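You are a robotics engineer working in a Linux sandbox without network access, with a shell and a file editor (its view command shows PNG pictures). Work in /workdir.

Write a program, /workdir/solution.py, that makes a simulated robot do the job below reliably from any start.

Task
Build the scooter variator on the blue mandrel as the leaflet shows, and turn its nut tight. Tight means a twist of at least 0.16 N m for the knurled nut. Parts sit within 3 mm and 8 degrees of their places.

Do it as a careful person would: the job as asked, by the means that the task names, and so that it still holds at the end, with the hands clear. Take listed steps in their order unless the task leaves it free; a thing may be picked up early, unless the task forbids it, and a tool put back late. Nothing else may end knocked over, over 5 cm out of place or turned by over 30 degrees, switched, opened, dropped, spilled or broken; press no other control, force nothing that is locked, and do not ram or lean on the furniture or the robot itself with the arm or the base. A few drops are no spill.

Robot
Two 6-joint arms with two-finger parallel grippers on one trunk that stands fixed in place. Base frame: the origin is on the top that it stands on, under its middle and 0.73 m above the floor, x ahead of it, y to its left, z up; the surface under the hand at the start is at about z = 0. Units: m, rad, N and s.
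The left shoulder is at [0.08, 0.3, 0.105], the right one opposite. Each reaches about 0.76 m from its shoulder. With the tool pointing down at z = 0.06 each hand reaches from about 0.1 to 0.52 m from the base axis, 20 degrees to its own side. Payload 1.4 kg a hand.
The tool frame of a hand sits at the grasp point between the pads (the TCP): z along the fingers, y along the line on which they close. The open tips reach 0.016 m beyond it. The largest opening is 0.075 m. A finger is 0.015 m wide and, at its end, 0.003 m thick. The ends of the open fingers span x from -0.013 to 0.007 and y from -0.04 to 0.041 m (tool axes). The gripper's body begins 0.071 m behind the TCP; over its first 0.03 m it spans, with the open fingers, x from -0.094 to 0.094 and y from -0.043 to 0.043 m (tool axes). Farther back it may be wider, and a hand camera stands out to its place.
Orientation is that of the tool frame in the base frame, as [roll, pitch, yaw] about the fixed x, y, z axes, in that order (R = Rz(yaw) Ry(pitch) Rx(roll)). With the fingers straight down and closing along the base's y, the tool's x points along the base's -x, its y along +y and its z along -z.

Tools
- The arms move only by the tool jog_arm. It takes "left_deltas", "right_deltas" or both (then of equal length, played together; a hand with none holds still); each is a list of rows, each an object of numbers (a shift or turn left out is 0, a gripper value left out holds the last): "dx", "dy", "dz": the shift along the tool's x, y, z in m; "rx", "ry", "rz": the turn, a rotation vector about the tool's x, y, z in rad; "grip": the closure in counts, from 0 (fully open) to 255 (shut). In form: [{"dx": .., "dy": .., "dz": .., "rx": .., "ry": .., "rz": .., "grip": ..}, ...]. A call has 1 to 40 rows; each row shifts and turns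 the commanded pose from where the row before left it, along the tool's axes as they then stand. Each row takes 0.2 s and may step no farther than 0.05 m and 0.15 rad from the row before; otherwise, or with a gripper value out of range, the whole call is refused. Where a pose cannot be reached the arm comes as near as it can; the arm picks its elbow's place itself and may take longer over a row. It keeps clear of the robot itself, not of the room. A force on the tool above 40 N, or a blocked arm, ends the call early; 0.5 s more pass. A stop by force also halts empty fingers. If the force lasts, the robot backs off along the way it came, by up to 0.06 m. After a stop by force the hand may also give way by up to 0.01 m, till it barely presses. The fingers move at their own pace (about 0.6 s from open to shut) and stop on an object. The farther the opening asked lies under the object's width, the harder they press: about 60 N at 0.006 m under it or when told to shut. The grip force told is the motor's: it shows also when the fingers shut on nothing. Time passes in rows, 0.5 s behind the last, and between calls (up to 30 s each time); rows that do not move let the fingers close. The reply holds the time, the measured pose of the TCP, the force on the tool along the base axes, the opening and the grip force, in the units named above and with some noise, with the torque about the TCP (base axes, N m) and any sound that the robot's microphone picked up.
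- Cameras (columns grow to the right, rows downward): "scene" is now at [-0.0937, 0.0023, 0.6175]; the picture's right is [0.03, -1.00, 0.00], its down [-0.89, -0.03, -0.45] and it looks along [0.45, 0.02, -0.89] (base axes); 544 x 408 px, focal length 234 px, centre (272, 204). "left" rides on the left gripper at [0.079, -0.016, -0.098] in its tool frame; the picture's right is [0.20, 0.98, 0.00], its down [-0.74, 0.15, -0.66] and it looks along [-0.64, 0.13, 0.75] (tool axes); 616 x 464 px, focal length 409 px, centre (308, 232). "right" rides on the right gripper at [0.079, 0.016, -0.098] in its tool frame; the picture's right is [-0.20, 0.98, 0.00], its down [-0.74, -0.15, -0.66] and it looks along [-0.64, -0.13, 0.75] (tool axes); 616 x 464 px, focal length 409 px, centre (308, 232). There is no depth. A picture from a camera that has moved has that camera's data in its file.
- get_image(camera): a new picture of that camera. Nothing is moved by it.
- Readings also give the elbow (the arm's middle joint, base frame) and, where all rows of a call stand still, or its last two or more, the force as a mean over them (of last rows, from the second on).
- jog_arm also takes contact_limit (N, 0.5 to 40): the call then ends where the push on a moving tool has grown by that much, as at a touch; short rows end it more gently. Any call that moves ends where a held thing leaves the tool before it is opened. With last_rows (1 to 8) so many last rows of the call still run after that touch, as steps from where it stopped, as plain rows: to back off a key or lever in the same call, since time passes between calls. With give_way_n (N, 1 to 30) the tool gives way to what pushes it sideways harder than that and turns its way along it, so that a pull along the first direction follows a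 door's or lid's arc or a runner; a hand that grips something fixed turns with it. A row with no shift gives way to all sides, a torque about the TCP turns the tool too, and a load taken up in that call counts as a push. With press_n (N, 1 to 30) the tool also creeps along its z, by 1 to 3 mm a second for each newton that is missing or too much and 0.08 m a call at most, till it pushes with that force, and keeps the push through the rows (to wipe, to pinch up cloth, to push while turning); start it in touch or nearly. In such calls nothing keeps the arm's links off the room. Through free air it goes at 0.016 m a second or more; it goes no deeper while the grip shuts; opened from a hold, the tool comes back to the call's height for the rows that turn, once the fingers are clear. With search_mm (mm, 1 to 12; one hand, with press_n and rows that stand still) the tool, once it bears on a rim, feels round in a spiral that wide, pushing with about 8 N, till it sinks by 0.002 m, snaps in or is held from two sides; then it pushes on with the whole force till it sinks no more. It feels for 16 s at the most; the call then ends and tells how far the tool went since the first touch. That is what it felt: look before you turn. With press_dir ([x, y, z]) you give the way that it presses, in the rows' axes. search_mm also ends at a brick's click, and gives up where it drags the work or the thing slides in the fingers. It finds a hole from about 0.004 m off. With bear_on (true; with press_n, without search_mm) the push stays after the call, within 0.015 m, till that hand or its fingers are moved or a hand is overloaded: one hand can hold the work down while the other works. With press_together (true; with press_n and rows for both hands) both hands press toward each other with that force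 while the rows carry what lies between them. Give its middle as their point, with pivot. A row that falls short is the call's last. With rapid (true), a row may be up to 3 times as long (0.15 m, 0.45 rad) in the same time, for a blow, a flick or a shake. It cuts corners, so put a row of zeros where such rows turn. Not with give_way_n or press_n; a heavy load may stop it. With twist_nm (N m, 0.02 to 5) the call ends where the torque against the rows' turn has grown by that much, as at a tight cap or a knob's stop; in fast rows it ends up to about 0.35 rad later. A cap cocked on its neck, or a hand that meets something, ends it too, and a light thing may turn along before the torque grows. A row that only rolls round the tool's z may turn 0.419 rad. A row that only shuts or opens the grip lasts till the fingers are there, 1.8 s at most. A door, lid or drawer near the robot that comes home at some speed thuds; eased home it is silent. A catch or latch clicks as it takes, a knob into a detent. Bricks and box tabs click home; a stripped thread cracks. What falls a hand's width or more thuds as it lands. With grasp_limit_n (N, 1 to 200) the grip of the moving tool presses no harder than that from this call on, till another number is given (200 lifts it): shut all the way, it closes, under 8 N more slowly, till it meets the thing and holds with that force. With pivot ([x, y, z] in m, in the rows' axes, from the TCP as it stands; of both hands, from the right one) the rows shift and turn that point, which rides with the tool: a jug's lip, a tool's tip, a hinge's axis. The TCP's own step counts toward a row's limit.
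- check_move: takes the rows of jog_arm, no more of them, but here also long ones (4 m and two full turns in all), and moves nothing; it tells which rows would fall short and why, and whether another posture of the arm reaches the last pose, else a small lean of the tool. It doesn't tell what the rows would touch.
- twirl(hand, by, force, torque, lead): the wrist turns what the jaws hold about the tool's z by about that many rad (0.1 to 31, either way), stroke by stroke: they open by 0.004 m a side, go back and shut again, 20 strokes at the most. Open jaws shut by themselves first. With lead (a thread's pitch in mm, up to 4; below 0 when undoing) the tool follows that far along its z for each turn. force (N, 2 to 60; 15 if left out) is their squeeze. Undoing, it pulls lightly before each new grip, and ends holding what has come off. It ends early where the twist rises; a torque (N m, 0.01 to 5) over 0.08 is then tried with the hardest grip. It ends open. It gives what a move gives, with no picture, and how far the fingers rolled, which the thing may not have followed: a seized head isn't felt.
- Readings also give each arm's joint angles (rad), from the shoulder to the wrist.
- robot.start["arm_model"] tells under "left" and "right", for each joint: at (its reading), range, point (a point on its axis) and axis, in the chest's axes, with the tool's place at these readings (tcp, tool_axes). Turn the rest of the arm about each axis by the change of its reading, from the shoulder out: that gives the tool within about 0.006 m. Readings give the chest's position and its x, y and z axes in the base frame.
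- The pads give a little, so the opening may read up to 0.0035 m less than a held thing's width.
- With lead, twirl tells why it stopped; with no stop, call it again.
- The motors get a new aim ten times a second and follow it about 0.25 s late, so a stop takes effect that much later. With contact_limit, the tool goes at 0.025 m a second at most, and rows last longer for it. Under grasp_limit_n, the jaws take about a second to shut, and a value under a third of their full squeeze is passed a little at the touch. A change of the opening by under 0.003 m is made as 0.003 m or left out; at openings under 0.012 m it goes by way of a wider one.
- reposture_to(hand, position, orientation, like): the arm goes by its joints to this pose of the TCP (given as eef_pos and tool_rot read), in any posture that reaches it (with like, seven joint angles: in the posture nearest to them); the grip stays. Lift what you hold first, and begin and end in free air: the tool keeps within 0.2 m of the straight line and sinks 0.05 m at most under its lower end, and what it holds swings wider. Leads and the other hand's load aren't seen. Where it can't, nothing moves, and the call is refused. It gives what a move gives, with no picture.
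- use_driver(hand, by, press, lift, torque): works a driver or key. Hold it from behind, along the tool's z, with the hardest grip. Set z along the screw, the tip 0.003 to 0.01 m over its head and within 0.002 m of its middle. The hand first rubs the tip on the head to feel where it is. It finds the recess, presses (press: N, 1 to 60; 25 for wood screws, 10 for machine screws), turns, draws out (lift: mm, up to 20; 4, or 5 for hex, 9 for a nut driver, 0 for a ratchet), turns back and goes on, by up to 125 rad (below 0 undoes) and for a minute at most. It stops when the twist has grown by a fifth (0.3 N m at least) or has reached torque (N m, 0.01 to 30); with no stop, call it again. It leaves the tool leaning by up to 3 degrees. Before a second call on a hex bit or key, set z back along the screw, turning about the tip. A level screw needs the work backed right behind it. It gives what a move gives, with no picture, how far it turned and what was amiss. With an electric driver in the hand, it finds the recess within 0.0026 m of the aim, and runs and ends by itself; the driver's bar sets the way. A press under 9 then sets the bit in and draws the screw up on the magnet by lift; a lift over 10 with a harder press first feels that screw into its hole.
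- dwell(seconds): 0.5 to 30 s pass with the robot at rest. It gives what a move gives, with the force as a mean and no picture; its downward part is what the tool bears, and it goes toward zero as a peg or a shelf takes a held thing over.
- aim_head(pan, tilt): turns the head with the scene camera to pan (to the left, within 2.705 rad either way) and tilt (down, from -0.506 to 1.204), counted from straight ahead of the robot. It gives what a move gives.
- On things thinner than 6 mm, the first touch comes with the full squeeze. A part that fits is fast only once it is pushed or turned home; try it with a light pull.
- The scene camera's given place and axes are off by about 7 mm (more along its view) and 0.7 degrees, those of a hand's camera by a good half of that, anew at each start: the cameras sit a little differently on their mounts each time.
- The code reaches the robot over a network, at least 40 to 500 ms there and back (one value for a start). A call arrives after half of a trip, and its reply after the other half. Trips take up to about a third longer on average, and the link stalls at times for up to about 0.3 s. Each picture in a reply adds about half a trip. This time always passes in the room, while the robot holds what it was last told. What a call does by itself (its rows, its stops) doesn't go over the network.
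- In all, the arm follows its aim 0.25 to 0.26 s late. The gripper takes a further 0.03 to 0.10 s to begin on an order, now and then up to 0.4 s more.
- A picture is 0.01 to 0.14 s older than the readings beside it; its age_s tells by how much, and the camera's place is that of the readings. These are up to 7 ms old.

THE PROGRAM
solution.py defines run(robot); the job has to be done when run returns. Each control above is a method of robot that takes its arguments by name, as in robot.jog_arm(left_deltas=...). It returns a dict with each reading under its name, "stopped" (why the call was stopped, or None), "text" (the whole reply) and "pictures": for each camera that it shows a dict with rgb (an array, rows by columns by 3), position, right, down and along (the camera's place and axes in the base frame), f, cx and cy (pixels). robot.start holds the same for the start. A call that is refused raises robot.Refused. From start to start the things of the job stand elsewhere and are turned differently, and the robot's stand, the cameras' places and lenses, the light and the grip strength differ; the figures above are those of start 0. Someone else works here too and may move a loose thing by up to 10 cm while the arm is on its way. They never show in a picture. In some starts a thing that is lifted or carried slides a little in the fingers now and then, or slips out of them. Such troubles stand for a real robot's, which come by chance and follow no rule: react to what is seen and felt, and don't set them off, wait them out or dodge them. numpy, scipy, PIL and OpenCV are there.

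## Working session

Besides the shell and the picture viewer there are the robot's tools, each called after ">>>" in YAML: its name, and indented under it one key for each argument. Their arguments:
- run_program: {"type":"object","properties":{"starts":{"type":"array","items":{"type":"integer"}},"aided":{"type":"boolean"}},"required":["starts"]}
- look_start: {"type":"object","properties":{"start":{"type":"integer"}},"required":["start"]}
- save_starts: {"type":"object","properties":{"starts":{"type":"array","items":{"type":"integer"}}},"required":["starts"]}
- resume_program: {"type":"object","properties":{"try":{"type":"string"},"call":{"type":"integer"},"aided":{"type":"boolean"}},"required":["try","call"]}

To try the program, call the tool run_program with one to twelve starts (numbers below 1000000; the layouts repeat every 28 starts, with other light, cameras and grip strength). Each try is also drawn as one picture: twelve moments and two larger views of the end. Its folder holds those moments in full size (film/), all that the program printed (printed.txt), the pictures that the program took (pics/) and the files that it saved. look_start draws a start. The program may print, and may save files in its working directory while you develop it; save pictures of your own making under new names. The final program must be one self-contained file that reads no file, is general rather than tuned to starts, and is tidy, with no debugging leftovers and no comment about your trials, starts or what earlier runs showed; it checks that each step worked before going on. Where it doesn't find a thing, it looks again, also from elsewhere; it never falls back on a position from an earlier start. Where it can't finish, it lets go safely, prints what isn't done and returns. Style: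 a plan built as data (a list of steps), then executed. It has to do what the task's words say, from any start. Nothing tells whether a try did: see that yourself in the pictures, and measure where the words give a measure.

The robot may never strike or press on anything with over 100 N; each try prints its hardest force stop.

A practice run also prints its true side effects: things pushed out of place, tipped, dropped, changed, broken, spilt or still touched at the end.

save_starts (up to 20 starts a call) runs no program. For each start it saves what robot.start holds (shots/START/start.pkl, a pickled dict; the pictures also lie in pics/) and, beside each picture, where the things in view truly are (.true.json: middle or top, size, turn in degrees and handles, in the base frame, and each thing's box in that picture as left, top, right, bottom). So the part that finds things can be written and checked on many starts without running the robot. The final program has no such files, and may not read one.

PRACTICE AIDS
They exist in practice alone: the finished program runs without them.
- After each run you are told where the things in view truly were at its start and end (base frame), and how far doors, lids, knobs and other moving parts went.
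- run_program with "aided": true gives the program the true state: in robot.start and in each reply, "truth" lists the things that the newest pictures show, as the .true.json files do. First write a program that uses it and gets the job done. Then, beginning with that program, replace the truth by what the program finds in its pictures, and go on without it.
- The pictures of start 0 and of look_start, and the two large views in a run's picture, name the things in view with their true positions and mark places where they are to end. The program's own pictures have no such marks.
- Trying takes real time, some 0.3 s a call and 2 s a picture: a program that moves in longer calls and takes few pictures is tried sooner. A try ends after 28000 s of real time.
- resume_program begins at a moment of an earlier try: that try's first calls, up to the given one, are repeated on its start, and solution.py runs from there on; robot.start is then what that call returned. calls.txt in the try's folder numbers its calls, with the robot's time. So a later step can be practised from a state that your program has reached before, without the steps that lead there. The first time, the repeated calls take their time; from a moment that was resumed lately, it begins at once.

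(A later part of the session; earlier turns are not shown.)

```bash
cd /workdir && cat src/k_job.py src/z_plan.py
```

```text
# ---------------------------------------------------------------- knowing where things are

SEATS = {FIXED_PULLEY: 0.0333, SHIM: 0.0543, BOSS: 0.0583, SLIDING_PULLEY: 0.0543, RAMP_PLATE: 0.0873, SPACER: 0.1053,
         NUT: 0.1153}
ROLLER_SEAT, SLIDE_SEAT = Pose([0.028, 0.0075, 0.023], SIDEWAYS), Pose([0.036, 0, 0.0325])
FINE = (5, 4, 3, 2, 2, 1.5)
STACK_SEEN = 0.22


def lost(part, what):
    """Marks a part as one that has to be found again, and gives the trouble to raise."""
    part.lost, part.fitted = True, False
    return Trouble(f'the {part.kind.name} {what}')


def alike(kind, poses):
    """All the poses that look like these."""
    both = Pose.stack(poses)[:, None] @ kind.likenesses
    return Pose(both.p.reshape(-1, 3), both.R.reshape(-1, 3, 3))


def nearest_alike(kind, poses, pose):
    """The pose that looks like one of these and differs least from the given one."""
    options = alike(kind, poses)
    best = options[np.argmin(30 * norm(options.p - pose.p) - (options.R * pose.R).sum((1, 2)))]
    return best if kind.period else best @ spin(log(best.R.T @ pose.R)[2])


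class Watcher:
    """Keeps track of the loose parts, the held part and the stack on the mandrel, by the hands' cameras."""

    def __init__(self, robot):
        self.robot, self.bench = robot, Bench()
        self.arms = self.left, self.right = Arm(robot, 'left'), Arm(robot, 'right')
        self.mandrel = self.surveyed = self.middle = self.grid = None
        self.chance = np.random.default_rng(0)

    def survey(self):
        """Calibrates the arms, finds all the parts and maps the rest of the bench."""
        self.bench, self.mandrel = Bench(), None
        guess = mandrel_side([self.robot.start['pictures']['scene']])
        for arm in self.arms:
            arm.rise()
            arm.grip(WIDEST)
            find_fingers(arm, [self.robot.start['pictures'][arm.name], arm.picture()])
            arm.grip(0)
            arm.park(unknown_bench(guess or 0.0))
        if cached(self): return  #DEV
        self.middle = mandrel_side([self.robot.start['pictures']['scene'],
                                    self.robot.get_image(camera='scene')['pictures']['scene']]) or 0.2
        self.grid = Grid((-0.05, self.middle - 0.45), (0.72, 0.85), 2 * MM)
        views, self.bench.clutter = [], unknown_bench(self.middle)
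        for arm in self.arms:
            own = self.tour(arm, survey_stops(arm, self.middle, self.bench.clutter))
            arm.bench_tint = bench_tint(own, self.middle) if own else None
            for view in own:
                view.bench_tint = arm.bench_tint
            views += own
        dump('survey', (self.arms, views, self.middle))  #DEV
        matches = matched_features(views)
        calibrate(self.arms, views, matches)
        self.bench.take_stock(views, self.grid)
        calibrate(self.arms, views, np.r_[matches, self.bench.matched_parts(views)])
        self.bench.update(views, self.grid)
        views += self.look_for_missing()
        self.bench.add_rack(views, self.grid)
        self.bench.map_clutter(views, Grid((-0.1, self.middle - 0.55), (0.8, 1.05), 6 * MM),
                               leaflets(feature_points(views, matches), self.middle))
        self.bench.clutter = np.r_[self.bench.clutter, beyond_survey(self.middle)]
        dump('cache', (self.arms, self.bench, self.middle))  #DEV
        self.begin_stack()
        self.find_stack()

    def begin_stack(self):
        self.mandrel, = self.bench.all(MANDREL)
        self.mandrel.pose = self.surveyed = Pose(self.mandrel.pose.p * [1, 1, 0])
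        self.mandrel.fitted = True

    def stack(self):
        return [part for part in self.bench.parts if part.fitted]

    def stack_shape(self):
        return Group([(part.kind.shape, self.mandrel.pose.inv() @ part.pose) for part in self.stack()])

    def move_stack(self, pose, *along):
        move = pose @ self.mandrel.pose.inv()
        for part in [*self.stack(), *along]:
            part.pose = move @ part.pose

    def seats(self, kind):
        """The places on the stack that are still free for this kind."""
        if kind in SEATS:
            outward = bearing(self.surveyed.p - self.left.base)
            yaws = {FIXED_PULLEY: (0, 12 * DEG), SLIDING_PULLEY: (outward, outward + np.pi),
                    RAMP_PLATE: [pulley.pose.yaw for pulley in self.bench.all(SLIDING_PULLEY)]}.get(kind, (0,))
            return [self.mandrel.pose @ Pose(SEATS[kind] * UP, rot_z(yaw - self.mandrel.pose.yaw)) for yaw in yaws]
        pulley, = self.bench.all(SLIDING_PULLEY)
        seats = ([pulley.pose @ spin(angle * DEG) @ ROLLER_SEAT for angle in range(30, 360, 60)] if kind is ROLLER else
                 [pulley.pose @ spin(angle * DEG) @ SLIDE_SEAT for angle in range(0, 360, 120)])
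        return [seat for seat in seats
                if all(norm(seat(kind.shape.middle) - part.middle) > 10 * MM for part in self.bench.all(kind, True))]

    def above(self, pose, height):
        return pose.shifted(height * self.mandrel.pose.R[:, 2])

    # ------------------------------------------------ close looks

    def see_part(self, part, view, turns=None):
        """Corrects a loose part's pose from a close picture."""
        kind, shape, screens = part.kind, part.kind.shape, self.bench.screens(part)
        level = part.pose if part.aloft else kind.settled(part.pose).raised(part.support())
        if turns is None:
            round_on_top = kind is FIXED_PULLEY or not kind.period and abs(level.R[2, 2]) > 0.5
            turns = np.array([0] if round_on_top else [0, -1, 1]) * min(12 * DEG, 3 * MM / shape.radius)
        free = freedom((3, 3, 2), (0.5, 0.5, 10 * (len(turns) > 1)))
        for reach, rises in ((7 * MM, (0, -4, 4)), (16 * MM, (0, -4, 4, -8, 8))):
            poses = [level.turned(turn, part.middle).raised(rise * MM) for rise in rises for turn in turns]
            found = locate(shape, poses, [view], reach, free, screens, count=6)
            if found.score > 0.48:
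                break
        show('part', view, part, found, screens)  #DEV
        if found.score * fade(colour_share(kind, found.pose, [view]), -0.5, 0.2) < 0.35:
            raise lost(part, 'is not in its place')
        part.pose, part.lost = found.pose, False

    def see_fins(self, part):
        """Finds how the fixed pulley is turned; its fins show only from the side."""
        for view in self.tour(self.left, [close_view(self.left, part.middle, (60, 54, 48), 0, self.bench.obstacles())], False):
            self.see_part(part, view, np.arange(-12, 12, 1.5) * DEG)

    def see_hold(self, arm, view, first=False):
        """Corrects the pose of the held part in the hand, where the picture shows enough of it."""
        part, shape, screens = arm.held, arm.held.kind.shape, self.bench.screens(arm.held)
        part.pose = guess = view.tool @ arm.in_hand
        if len(visible_edges(shape, guess, view, screens)[0]) < 0.72 * len(visible_edges(shape, guess, view, ())[0]):
            return
        swings = part.kind.period or abs(arm.in_hand.R[1, 2]) < 0.7
        free = freedom((1.5, 0.3, 1.5), (1.5, 5 * bool(swings), 1.5), view.tool.R)
        found = fit(shape, guess, [view], free, screens, FINE)
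        if first or found.score < 0.8 * part.score:
            poses = [nudge_about(guess, np.r_[0, 0, 0, view.tool.R[:, 1] * turn * DEG], view.tool(TIPS))
                     for turn in ((0, -5, 5, -10, 10, -16, 16, -24, 24) if swings else (0,))]
            other = locate(shape, poses, [view], 7 * MM, free, screens, view.tool.R.T[::2], reaches=FINE)
            found = other if other.score > max(1.1 * found.score, 0.85 * part.score) else found
        show('hold', view, part, found, screens, guess)  #DEV
        if found.score > 0.3:
            part.pose, part.score, arm.in_hand = found.pose, found.score, view.tool.inv() @ found.pose

    def see_stack(self, view, before=None):
        """Moves the mandrel and all that is on it to where this picture has them; a part may be before them."""
        base, group, turning = self.mandrel.pose, self.stack_shape(), bool(self.bench.all(SLIDING_PULLEY, True))
        screens, guess = [(before.kind.shape, before.pose)] if before else [], self.surveyed @ spin(base.yaw)
        free, fits = freedom((2, 2, 1.5), (0.6, 0.6, 3 * turning)), []
        for reach, turns in ((5 * MM, (-3, 0, 3)), (15 * MM, range(-12, 13, 3))):
            poses = [(base @ spin(turn * DEG)).raised(rise * MM) for turn in (turns if turning else (0,))
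                     for rise in (0, -2.5, 2.5)]
            fits += [locate(group, poses, [view], reach, free, screens, axes, guess=guess)
                     for axes in (LEVEL, view.camera.R.T[:2])[:1 + (view.camera.R[2, 2] > -0.5)]]
            found = max(fits, key=lambda one: one.score)
            if found.score > 0.38:
                break
        show('stack', view, group, found, screens, guess)  #DEV
        if found.score < STACK_SEEN:
            raise Trouble('the mandrel is not seen')
        moved = (found.pose(group.middle) - guess(group.middle)) * [1, 1, 0]
        self.surveyed = self.surveyed.shifted(moved * (0.3 if norm(moved) < 5 * MM else 1))
        self.move_stack(found.pose, *[before] * (before is not None and before is not view.arm.held))
        if self.bench.all(RAMP_PLATE, True):
            for part in self.bench.all(SLIDING_PULLEY) + self.bench.all(RAMP_PLATE):
                found = fit(part.kind.shape, part.pose, [view], freedom((0.2, 0.2, 0.3), (0, 0, 3), part.pose.R),
                            self.bench.screens(part), (6, 4, 3, 2, 2, 1.5))
                note('  yaw', part.kind.name, round(found.score, 2), (found.pose - part.pose)[5:] / DEG)  #DEV
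                part.pose = part.pose @ spin(log(part.pose.R.T @ found.pose.R)[2])

    def see_seated(self, part, view):
        """Makes sure that the part sits where it was put, and counts it to the stack."""
        kind = part.kind
        if not kind.large:
            part.pose = nearest_alike(kind, self.seats(kind), part.pose)
        part.fitted = kind.large
        self.see_stack(view, None if kind.large else part)
        screens = self.bench.screens(part)
        found = fit(kind.shape, part.pose, [view], freedom((1, 1, 2), (2, 2, 3)), screens, (6, 4, 3, 2, 2, 1.5))
        show('seated', view, part, found, screens)  #DEV
        if found.score < 0.3 or norm(found.pose(kind.shape.middle) - part.middle) > 2.5 * MM:
            raise lost(part, 'is not seen in its seat')
        part.fitted, part.lost = True, False

    def see_nut(self, view):
        """How high over its seat the nut is on the shaft."""
        nut, = self.bench.all(NUT)
        nut.fitted, nut.lost = False, True
        self.see_stack(view, nut)
        seat, screens = self.seats(NUT)[0], self.bench.screens(nut)
        found = locate(NUT.shape, [self.above(seat, height * MM) for height in range(-2, 18, 2)], [view], 0.6 * MM,
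                       freedom((0.3, 0.3, 3), (1, 1, 0)), screens)
        show('nut', view, nut, found, screens, seat)  #DEV
        if found.score < 0.3:
            raise lost(nut, 'is not on the shaft')
        nut.pose, nut.fitted, nut.lost = found.pose, True, False
        return (found.pose.p - seat.p)[2]

    # ------------------------------------------------ looking again

    def tour(self, arm, stops, park=True):
        """Pictures from those of the stops that the arm gets to."""
        views, stops, obstacles = [], [q for q in stops if q is not None], self.bench.obstacles(arm.held)
        while stops:
            try:
                arm.travel(stops.pop(int(np.argmin([abs(q - arm.q).max() for q in stops]))), obstacles)
                views.append(arm.look())
            except Trouble as trouble:
                print(f'A view is left out: {trouble}.')
        if park:
            arm.park(obstacles)
        return views

    def look_round(self, place):
        """Pictures of the bench round a place, by the hand that is nearer to it."""
        arm = self.right if place[1] < -0.1 and self.right.bench_tint is not None else self.left
        if arm is self.right:
            self.left.park(self.bench.obstacles())
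        stops = [steep_view(arm, np.r_[place[:2] + shift, 0], roll, self.bench.obstacles(), 0.3)
                 for shift, roll in zip(ring(0.05, 3, bearing(place - arm.base)), (0, -100, 100))]
        self.bench.update(self.tour(arm, stops, arm is self.right), self.grid)

    def look_for_missing(self):
        """Looks all over the bench, from ever new sides, till no part is missing; gives the pictures."""
        views = []
        for shift in ring(0.035, 3):
            if self.bench.missing():
                self.left.park(self.bench.obstacles())
                for arm in self.arms:
                    if arm.bench_tint is not None:
                        views += self.tour(arm, bench_stops(arm, self.middle, self.bench.obstacles(), shift))
                self.bench.update(views, self.grid)
        if self.bench.missing():
            raise Trouble('not found: ' + ', '.join(kind.name for kind in self.bench.missing()))
        return views

    def search_stack(self, view):
        """Tells whether the picture shows the stack anywhere near its place, turned in any way, and moves it there."""
        group, level = self.stack_shape(), self.surveyed @ spin(self.mandrel.pose.yaw)
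        places = [level.shifted([*xy, 0]) for xy in itertools.product(np.linspace(-0.1, 0.1, 9), repeat=2)]
        rough = locate(group, places, [view], 14 * MM, freedom((8, 8, 1), (0, 0, 0))).pose
        turns = range(-60, 60, 3) if self.bench.all(SLIDING_PULLEY, True) else (0,)
        found = locate(group, [rough @ spin(turn * DEG) for turn in turns], [view], 3 * MM,
                       freedom((2, 2, 1.5), (0.6, 0.6, 3 * (len(turns) > 1))))
        show('search', view, group, found, (), self.mandrel.pose)  #DEV
        if found.score < STACK_SEEN:
            return False
        self.move_stack(found.pose)
        self.surveyed = Pose(found.pose(group.middle) * [1, 1, 0])
        return True

    def find_stack(self):
        """Finds the stack from high above, also if it has been moved."""
        for shift, roll in zip([(0, 0), *ring(0.06, 3)], (0, 100, -100, 0)):
            stop = steep_view(self.left, self.surveyed.p + [*shift, 0], roll, self.bench.obstacles(), 0.42)
            if any(self.search_stack(view) for view in self.tour(self.left, [stop], False)):
                return
        print('The mandrel is not seen from above.')

    def stack_views(self):
        """Close pictures of the stack from three sides, which are made to agree on where it is."""
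        self.find_stack()
        stops = [close_view(self.left, self.mandrel.pose(0.09 * UP), tilts, side + self.chance.uniform(-25, 25),
                            self.bench.obstacles())
                 for tilts, side in (((35, 45, 25), -70), ((10, 20, 30), 0), ((35, 45, 25), 70))]
        sights = []
        for view in self.tour(self.left, stops, False):
            try:
                self.see_stack(view)
                sights.append((view, self.mandrel.pose))
            except Trouble as trouble:
                print(f'A view is left out: {trouble}.')
        for view, pose in sights:
            view.place(self.mandrel.pose @ pose.inv() @ view.tool)
        return [view for view, _ in sights]

    def find_on_stack(self, part, views):
        """Tells whether a lost part lies in a seat, or is caught above one."""
        kind, screens = part.kind, self.bench.screens(part)
        taken = [other.middle for other in self.bench.all(kind) if other.aloft and not other.lost and other is not part]
        seats = [seat @ spin(turn) for seat in self.seats(kind)
                 if all(norm((seat(kind.shape.middle) - middle)[:2]) > 10 * MM for middle in taken)
                 for turn in (np.arange(0, kind.period, 4 * DEG) if kind.large else (0,))]
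        top = SHAFT_TOP - SEATS[kind] if kind in SEATS else 16 * MM
        found, aloft = (locate(kind.shape, [self.above(seat, height) for seat in seats for height in heights], views,
                               0.6 * MM, freedom((1, 1, 2), (3, 3, 3)), screens, count=5)
                        for heights in ((0,), np.arange(2.5 * MM, top + MM, 2.5 * MM)))
        found = aloft if aloft.score > 1.2 * found.score else found
        show('again', views[0], part, found, screens)  #DEV
        if found.score * fade(colour_share(kind, found.pose, views), -0.1, 0.35) < 0.35:
            return False
        seat = nearest_alike(kind, seats, found.pose)
        off, askew = found.pose(kind.shape.middle) - seat(kind.shape.middle), norm((found.pose - seat)[3:])
        part.fitted = kind is NUT or max(norm(off[:2]), off[2]) < 2.8 * MM and askew < 8 * DEG
        part.pose = seat if part.fitted and kind not in SEATS else found.pose
        part.aloft, part.staged, part.lost = not part.fitted, True, False
        return True
# ---------------------------------------------------------------- the plan

Step = namedtuple('Step', 'name action arguments')
ATTEMPTS = 8

PLAN = [
    Step('find the parts', Builder.survey, ()),
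    Step('make room round the mandrel', Builder.make_room, ()),
    Step('put on the fixed pulley', Builder.put_on, (FIXED_PULLEY,)),
    Step('put on the shim', Builder.put_on, (SHIM,)),
    Step('put on the boss', Builder.put_on, (BOSS,)),
    Step('make room round the stack', Builder.make_room, ()),
    Step('put on the sliding pulley', Builder.put_on, (SLIDING_PULLEY,)),
    *(Step(f'put in roller {number} of 6', Builder.put_on, (ROLLER, number)) for number in range(1, 7)),
    Step('check the rollers', Builder.inspect, (ROLLER,)),
    Step('put on the ramp plate', Builder.put_on, (RAMP_PLATE,)),
    Step('true up the ramp plate', Builder.true_up_ramp, ()),
    *(Step(f'put on slide {number} of 3', Builder.put_on, (SLIDE, number)) for number in range(1, 4)),
    Step('put on the spacer', Builder.put_on, (SPACER,)),
    Step('start the nut', Builder.start_nut, ()),
    Step('turn the nut tight', Builder.tighten, ()),
]


def carry_out(builder, step):
    """Tries a step, and again after each trouble; tells whether it got done."""
    for attempt in range(ATTEMPTS):
        try:
            if attempt:
                builder.recover()
            step.action(builder, *step.arguments)
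            return True
        except (Trouble, builder.robot.Refused) as trouble:
            print(f'{step.name}: {trouble}.')
            note('TROUBLE', trouble)  #DEV
    return False


def run(robot):
    builder, undone = Builder(robot), []
    for number, step in enumerate(PLAN):
        builder = checkpoint(builder, number)  #DEV
        if builder is None: return  #DEV
        if number < builder.first: continue  #DEV
        if not carry_out(builder, step):
            undone = PLAN[number:]
            break
    builder.clear_hands()
    print('Not done: ' + '; '.join(step.name for step in undone) if undone else 'The variator is built and its nut is tight.')
```

```bash
cd /workdir && cat src/l_handle.py src/j_plan.py
```

```text
# ---------------------------------------------------------------- handling things

class Handler(Watcher):
    """Picks parts up, puts them down, and moves them about till the left arm can take them to the mandrel."""

    def __init__(self, robot):
        super().__init__(robot)
        self.needed = []

    def travel(self, arm, tool, stay_above=False):
        arm.travel(arm.joints(tool), self.bench.obstacles(arm.held), stay_above)

    def pick(self, arm, part, plan):
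        """Looks at the part from just outside its grip, takes it and lifts it."""
        kind, tool, on_part = part.kind, plan.pick.tool, plan.grip.tool
        part.pose, outside, arm.width = tool @ on_part.inv(), entry(tool, kind), plan.grip.width
        arm.mishaps.append(tool)
        arm.grip(arm.width + OPENING)
        self.travel(arm, tool.shifted(outside))
        for attempt in range(4):
            arm.settle(tool.shifted(outside), side=outside, anew=attempt == 0)
            view = arm.look()
            if part.aloft:
                self.see_stack(view, part)
            self.see_part(part, view)
            tool = part.pose @ on_part
            error = tool.shifted(outside) - arm.pose()
            if norm(error[:2]) < 2.5 * MM and norm(error[3:]) < 3 * DEG:
                break
        if norm(tool.p - plan.pick.tool.p) > 6 * MM and not is_roomy(arm, tool, arm.width, self.bench.obstacles(part)):
            raise Trouble(f'the {kind.name} has been moved')
        if kind is FIXED_PULLEY:
            tool = tool @ Pose([2 * MM, 0, 0])
        arm.way_out = [tool.shifted(outside)]
        arm.go_straight(tool, 8 * MM)
        note('at grip', (tool - arm.pose()) * 1e3)  #DEV
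        arm.settle(tool, (1.5 * MM, 1.5 * MM), tries=5, side=outside, learn=0.1)
        note('at grip', (tool - arm.pose()) * 1e3)  #DEV
        if norm((tool(TIPS) - arm.pose()(TIPS)) * [1, 1, 0.7]) > 4.5 * MM:
            raise Trouble(f'something is in the way at the {kind.name}')
        arm.grip(0)
        meant, got, middle = on_part.inv(), arm.pose().inv() @ part.pose, kind.shape.middle
        twist = np.r_[got(middle) - meant(middle), (got - meant)[3:]] * [1, 0, 1, 0, 1, 0]
        arm.held, arm.in_hand, part.score = part, nudge_about(meant, twist, meant(middle)), 0.0
        note('gap', round(arm.gap * 1e3, 1), arm.width * 1e3)  #DEV
        if not arm.is_holding():
            raise Trouble(f'the {kind.name} was missed')
        lift = max(35 * MM, SHAFT_TOP + 8 * MM - part.pose.p[2]) if part.aloft else 35 * MM
        arm.way_out, part.aloft = [arm.pose().raised(lift)], False
        arm.go_straight(arm.way_out[0], 7 * MM, learn=0.2)
        arm.way_out, arm.mishaps = [], arm.mishaps[:-1]
        self.see_hold(arm, arm.look(), first=True)

    def place_for_held(self, arm, *goals):
        """How to put the held part down at the first of these goals that allows it."""
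        obstacles = self.bench.obstacles(arm.held)
        for goal in goals:
            place = plan_place(arm, arm.hold(), goal, obstacles)
            if place.tool:
                return place
        raise Trouble(f'the {arm.held.kind.name} is held askew')

    def let_go(self, arm, lift, back=()):
        """Opens the fingers and takes them away, first through these joint readings; the part is yet to be seen."""
        part = arm.held
        arm.grip(arm.width + (OPENING if back else LET_GO))
        part.lost, arm.held = True, None
        if back:
            arm.follow(back)
        tool = arm.pose().shifted(entry(arm.pose(), part.kind) * (part.kind is FIXED_PULLEY))
        arm.way_out = [tool, *arm.way_out[-1:]]
        if part.kind is FIXED_PULLEY:
            arm.go_straight(tool, 7 * MM)
        arm.go_straight(tool.raised(lift), 10 * MM)
        arm.way_out = []

    def put_down(self, arm, *goals):
        part, place = arm.held, self.place_for_held(arm, *goals)
        self.travel(arm, place.tool.raised(goals[0].lift))
        arm.settle(place.tool.raised(goals[0].lift), (3 * MM, 3 * MM), tries=1)
        self.see_hold(arm, arm.look())
        place = self.place_for_held(arm, narrowed(goals[0], place.part), *goals)
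        arm.go_straight(place.tool.raised(place.spare + 8 * MM), 8 * MM, learn=0.2)
        arm.go_straight(place.tool.raised(place.spare), 4 * MM)
        note('put down', (arm.pose() - place.tool) * 1e3)  #DEV
        part.pose, part.staged = part.kind.settled(arm.pose() @ arm.in_hand), True
        self.let_go(arm, goals[0].lift)
        self.see_part(part, arm.look())

    def lay_aside(self, arm):
        """Puts the held part down on a free place, in the best attitude that its hold allows."""
        goals = [list(self.staging_goals(arm.held.kind, spot)) for spot in self.free_spots(arm.held, arm)]
        if not goals:
            raise Trouble(f'there is no room for the {arm.held.kind.name}')
        self.put_down(arm, *itertools.chain(*zip(*goals)))

    # ------------------------------------------------ moving parts to better places

    def free_spots(self, part, arm):
        """Roomy places on the bench that this arm and the left one reach well, away from those that must stay free."""
        ground = self.bench.ground
        room = cKDTree(self.bench.obstacles(part)[:, :2]).query(ground)[0] - part.kind.shape.radius
        far = np.array([norm(ground - one.base[:2]) for one in (self.left, arm)])
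        cost = (1.5 * fade(room, 0.1, 0.02) + 3 * fade(room, 0.03, 0.012) + 9 * (room < 0.012)
                + np.minimum((abs(far - 0.3) / 0.15).max(0) ** 2, 4) + 9 * (norm(ground - part.middle[:2]) < 0.03)
                + sum(9 * (norm(ground - place[:2]) < 0.14) for place in self.needed))
        for _ in range(5):
            if cost.min() < 9:
                spot = ground[cost.argmin()]
                cost = cost + 9 * (norm(ground - spot) < 0.05)
                yield spot

    def staging_goals(self, kind, spot, grip=None):
        """Ways to lay the part there: ready for this grip, as it is fitted, so that it tips so, or any way that is left."""
        outward = bearing(spot - self.left.base[:2])
        yaws = [rot_z(outward + (turn + half) * DEG) for turn in (0, -20, 20, -40, 40) for half in (0, 180)]
        tilts = [exp([*axis, 0]) for axis in ring(14 * DEG, 4)]
        upright = [yaw @ kind.usual[0] for yaw in yaws]
        ready = [R for R in upright if grip and picks(self.left, kind, kind.resting(R, spot), grip)[0].min() < 0.4]
        for attitudes in (ready or upright, upright, [yaw @ tilt @ kind.usual[0] for yaw in yaws for tilt in tilts],
                          [yaw @ R for yaw in yaws for R in kind.usual[1:] + kind.rare if R is not OVERTURNED]):
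            if attitudes:
                yield Goal(alike(kind, [kind.resting(R, spot) for R in attitudes]), 36 * MM)

    def staging_plan(self, part, grip):
        obstacles = self.bench.obstacles(part)
        arms = [arm for arm in self.arms if arm.bench_tint is not None and can_pick(arm, part.kind, part.pose, obstacles)]
        for level in range(4):
            options = []
            for arm in arms:
                for spot in self.free_spots(part, arm):
                    goal = next(itertools.islice(self.staging_goals(part.kind, spot, grip), level, None), None)
                    plan = goal and plan_move(arm, part.kind, part.pose, goal, obstacles)
                    if plan:
                        options.append((plan.cost + 0.3 * (arm is self.right), arm, plan, goal))
                        break
            if options:
                return min(options, key=lambda option: option[0])[1:]
        return None

    def stage(self, part, grip=None):
        """Moves a part to where the left arm can take it well, with this grip; tells whether there was a way to."""
        found = part.kind is not FIXED_PULLEY and self.staging_plan(part, grip)
        if not found:
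            return False
        arm, plan, goal = found
        note('stage', part.kind.name, arm.name, part.kind.grips.index(plan.grip), round(plan.cost, 2), plan.place.spare, part.pose.p * 1e3, plan.place.tool.p * 1e3)  #DEV
        if arm is self.right:
            self.left.park(self.bench.obstacles())
        self.pick(arm, part, plan)
        self.put_down(arm, narrowed(goal, plan.place.part), goal)
        if arm is self.right:
            arm.park(self.bench.obstacles())
        return True

    def make_room(self):
        """Moves away, while the stack is still low, the small parts that it would shut in later."""
        loose = [part for part in self.bench.parts if part.kind in KIT and not part.fitted]
        foot = self.surveyed.p
        later = np.r_[self.bench.obstacles(*loose), column(foot, foot + 0.07 * UP, 0.055), column(foot, foot + 0.105 * UP, 0.046)]
        for part in loose:
            if part.kind in (ROLLER, RAMP_PLATE, SLIDE, SPACER, NUT) and not part.staged and norm(part.middle - foot) < 0.22:
                if not any(can_pick(arm, part.kind, part.pose, later, 1.2) for arm in self.arms):
                    self.stage(part)

    def hindrance(self, part, goal):
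        """The loose part that is most in the way of taking this one to its goal."""
        loose = [other for other in self.bench.parts if other.kind in KIT and not other.fitted and other is not part]
        plan = plan_move(self.left, part.kind, part.pose, goal, self.bench.obstacles(part, *loose))
        if not plan or not loose:
            return None
        q = self.left.joints(plan.pick.tool.shifted(entry(plan.pick.tool, part.kind) / 2))
        self.needed = [plan.pick.tool([-0.03, 0, -0.06])]
        return min(loose, key=lambda other: self.left.clearance(q, plan.grip.width + OPENING, other.pose(other.kind.shape.skin)))

    def prepare(self, kind, goal):
        """A loose part of this kind and the plan that takes it to the goal; parts are moved about till there is one."""
        for attempt in range(5):
            parts = sorted(self.bench.all(kind, False), key=lambda part: (not part.staged, norm(part.middle - self.left.base)))
            best = plainest_place(self.left, kind, goal, nearby(self.bench.obstacles(*parts), goal.poses.p[0]))
            for part in parts:
                patient = attempt < 2 and part.is_usual() and (not part.staged or kind is SLIDE)
                limit = max(1.35, best.cost + 0.45) if patient else 3.0
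                plan = plan_move(self.left, kind, part.pose, goal, self.bench.obstacles(part), limit)
                if plan:
                    self.needed = []
                    return part, plan
            if not any(self.stage(part, best.grip) for part in parts):
                for part in parts:
                    part.staged = True
                    if not plan_move(self.left, kind, part.pose, goal, self.bench.obstacles(part)):
                        other = self.hindrance(part, goal)
                        if other and self.stage(other):
                            break
        raise lost(parts[0], 'cannot be taken to its place')

    # ------------------------------------------------ after a trouble

    def withdraw(self, arm):
        """Takes the hand out of whatever it is in, and finds out whether it still holds its part."""
        arm.read(self.robot.dwell(seconds=1))
        if arm.held and not arm.is_holding():
            arm.held.pose, arm.held.lost = arm.pose() @ arm.in_hand, True
            arm.held = None
        if arm.way_out and not arm.held:
            arm.grip(min(arm.gap, arm.width) + LET_GO)
        while arm.way_out:
            arm.go_straight(arm.way_out.pop(0), 8 * MM)

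    def recover(self):
        """Frees the hands and looks again at the place of the trouble, till all parts are known once more."""
        places = [arm.pose().p for arm in self.arms if arm.pose().p[2] < 0.2]
        for arm in self.arms:
            self.withdraw(arm)
            if arm.held and arm.held.kind is not FIXED_PULLEY:
                self.lay_aside(arm)
        if not self.mandrel or self.left.held:
            return
        self.right.park(self.bench.obstacles())
        self.left.grip(0)
        gone = [part for part in self.bench.parts if part.lost or part.aloft]
        for part in gone:
            part.lost, part.fitted = True, False
        places = [part.middle for part in gone] or places
        if any(norm((place - self.surveyed.p)[:2]) < 0.08 for place in places):
            views = self.stack_views()
            places = [part.middle for part in gone if not (views and self.find_on_stack(part, views))]
        self.bench.parts = [part for part in self.bench.parts if not part.lost]
        try:
            for place in places:
                self.look_round(place)
            self.look_for_missing()
        finally:
            self.bench.parts += [part for part in gone if part.lost and part.kind in self.bench.missing()]

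    def clear_hands(self):
        """Puts down whatever is held and takes the hands away."""
        for arm in self.arms:
            for action in (self.withdraw, lambda one: one.held and self.lay_aside(one),
                           lambda one: one.park(self.bench.obstacles(one.held))):
                try:
                    action(arm)
                except Trouble as trouble:
                    print(f'While clearing the hands: {trouble}.')
# ---------------------------------------------------------------- choosing grips

Hold = namedtuple('Hold', 'cost tool spare part', defaults=(None,))
Plan = namedtuple('Plan', 'cost grip pick place')
Goal = namedtuple('Goal', 'poses lift drop', defaults=(12 * MM,))
HAND_CORNERS = np.concatenate([hull.corners for hull in HAND])
OPENING, LET_GO = 12 * MM, 6 * MM


def narrowed(goal, pose):
    return goal._replace(poses=Pose.stack([pose]))


def entry(tool, kind):
    """The shift from a grip to where the open fingers are clear of the part."""
    if kind is FIXED_PULLEY:
        return -unit(tool.R[..., 2] * [1, 1, 0]) * 20 * MM
    return (min(kind.shape.height, 20 * MM) + 12 * MM) * UP


def strain(arm, tools, shifts):
    """How awkward these tool poses, and the same shifted, are for the arm; infinite where it cannot take them."""
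    joints = [arm.joints(tools.shifted(shift)) for shift in shifts]
    leeway = np.min([arm.leeway(q) for q in joints], 0)
    cost = 0.4 * fade(leeway, 0.25, 0.0) + 0.04 * abs(joints[0][..., 5]) + 0.1 * abs(joints[0][..., 4] - np.pi / 2)
    for mishap in arm.mishaps:
        cost = cost + 0.6 * (norm(tools.p - mishap.p) < 20 * MM) * fade((tools.R * mishap.R).sum((-1, -2)), 2.3, 3)
    low = tools.p[..., 2] + (tools.R[..., 2, :] @ HAND_CORNERS.T).min(-1) < 3 * MM
    elbow = np.min([q[..., 2] for q in joints], 0)
    return np.where((leeway > 0.0) & (elbow > 0.62) & ~low, cost + 0.5 * fade(elbow, 0.9, 0.4), np.inf)


def best_hold(arm, costs, tools, judge, limit):
    """The cheapest of the tool poses, once the judge has added its cost (and any spare height) to each."""
    best = Hold(limit, None, 0.0)
    for k in np.argsort(costs):
        if costs[k] >= best.cost:
            break
        cost, spare = judge(tools[k])
        if costs[k] + cost < best.cost and not arm.is_barred(tools[k]):
            best = Hold(costs[k] + cost, tools[k], spare)
    return best


def crowding(room):
    return 0.5 * fade(room, 4 * MM, 0.8 * MM) if room > 0.8 * MM else np.inf


def is_roomy(arm, tool, width, obstacles):
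    q = arm.joints(tool)
    return arm.leeway(q) > 0 and arm.clearance(q, width + OPENING, obstacles) > 0


def nearby(obstacles, place):
    return obstacles[norm(obstacles[:, :2] - place[:2]) < 0.33]


def plan_place(arm, grip, goal, obstacles, limit=np.inf):
    """How to put the part, held with this grip, at one of the goal's poses; it may be let go a little above."""
    def judge(tool):
        for spare in np.array([0, 1.5, 3, 5, 8, 12, 17, 23]) * MM:
            if spare <= goal.drop:
                room = arm.clearance(arm.joints(tool.raised(spare)), grip.width + LET_GO, obstacles)
                if room > 0.8 * MM:
                    above = (arm.clearance(arm.joints(tool.raised(goal.lift * share)), grip.width + LET_GO, obstacles)
                             for share in (0.35, 0.7, 1))
                    return crowding(min(room, *above)) + spare / 0.02, spare
        return np.inf, 0.0

    tools = goal.poses @ grip.tool
    best = best_hold(arm, strain(arm, tools, (0, goal.lift * UP)), tools, judge, limit)
    return best._replace(part=best.tool and best.tool @ grip.tool.inv())


def plainest_place(arm, kind, goal, obstacles):
    """The best of the plain grips for putting a part at the goal, as a plan without a pick."""
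    best = Plan(3.0, None, None, None)
    for grip in kind.grips:
        if grip.cost < 0.3 and (place := plan_place(arm, grip, goal, obstacles, best.cost - grip.cost)).tool:
            best = Plan(grip.cost + place.cost, grip, None, place)
    return best


def picks(arm, kind, pose, grip):
    """The strains and the tool poses of all the ways to take a part with this grip."""
    tools = pose @ kind.likenesses @ grip.tool
    return strain(arm, tools, (0, entry(tools, kind), 35 * MM * UP)), tools


def plan_pick(arm, kind, pose, grip, obstacles, limit=np.inf):
    """How to take a part with this grip; the part's own skin is among the obstacles."""
    def judge(tool):
        q, outside = arm.joints(tool), arm.joints(tool.shifted(entry(tool, kind)))
        room = arm.clearance(q, grip.width + OPENING, obstacles)
        if room > 0.8 * MM and arm.clearance(q, grip.width + 5 * MM, obstacles) > 0:
            return crowding(min(room, arm.clearance(outside, grip.width + OPENING, obstacles) - 2 * MM)), 0.0
        return np.inf, 0.0

    return best_hold(arm, *picks(arm, kind, pose, grip), judge, limit)


def can_pick(arm, kind, pose, obstacles, limit=np.inf):
    around = nearby(np.r_[obstacles, pose(kind.shape.skin)], pose.p)
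    return any(plan_pick(arm, kind, pose, grip, around, limit - grip.cost).tool for grip in kind.grips)


def plan_move(arm, kind, pose, goal, obstacles, limit=3.0):
    """The best way for this arm to take a part from its pose to the goal; None if there is none."""
    around_pick = nearby(np.r_[obstacles, pose(kind.shape.skin)], pose.p)
    around_place = nearby(obstacles, goal.poses.p.mean(0))
    places = [strain(arm, goal.poses @ grip.tool, (0, goal.lift * UP)).min() for grip in kind.grips]
    least = [grip.cost + picks(arm, kind, pose, grip)[0].min() + place for grip, place in zip(kind.grips, places)]
    best = Plan(limit, None, None, None)
    for k in np.argsort(least):
        if least[k] >= best.cost - 0.05:
            break
        grip = kind.grips[k]
        pick = plan_pick(arm, kind, pose, grip, around_pick, best.cost - grip.cost - places[k])
        place = pick.tool and plan_place(arm, grip, goal, around_place, best.cost - grip.cost - pick.cost)
        if place and place.tool:
            best = Plan(grip.cost + pick.cost + place.cost, grip, pick, place)
    return best if best.grip else None
```

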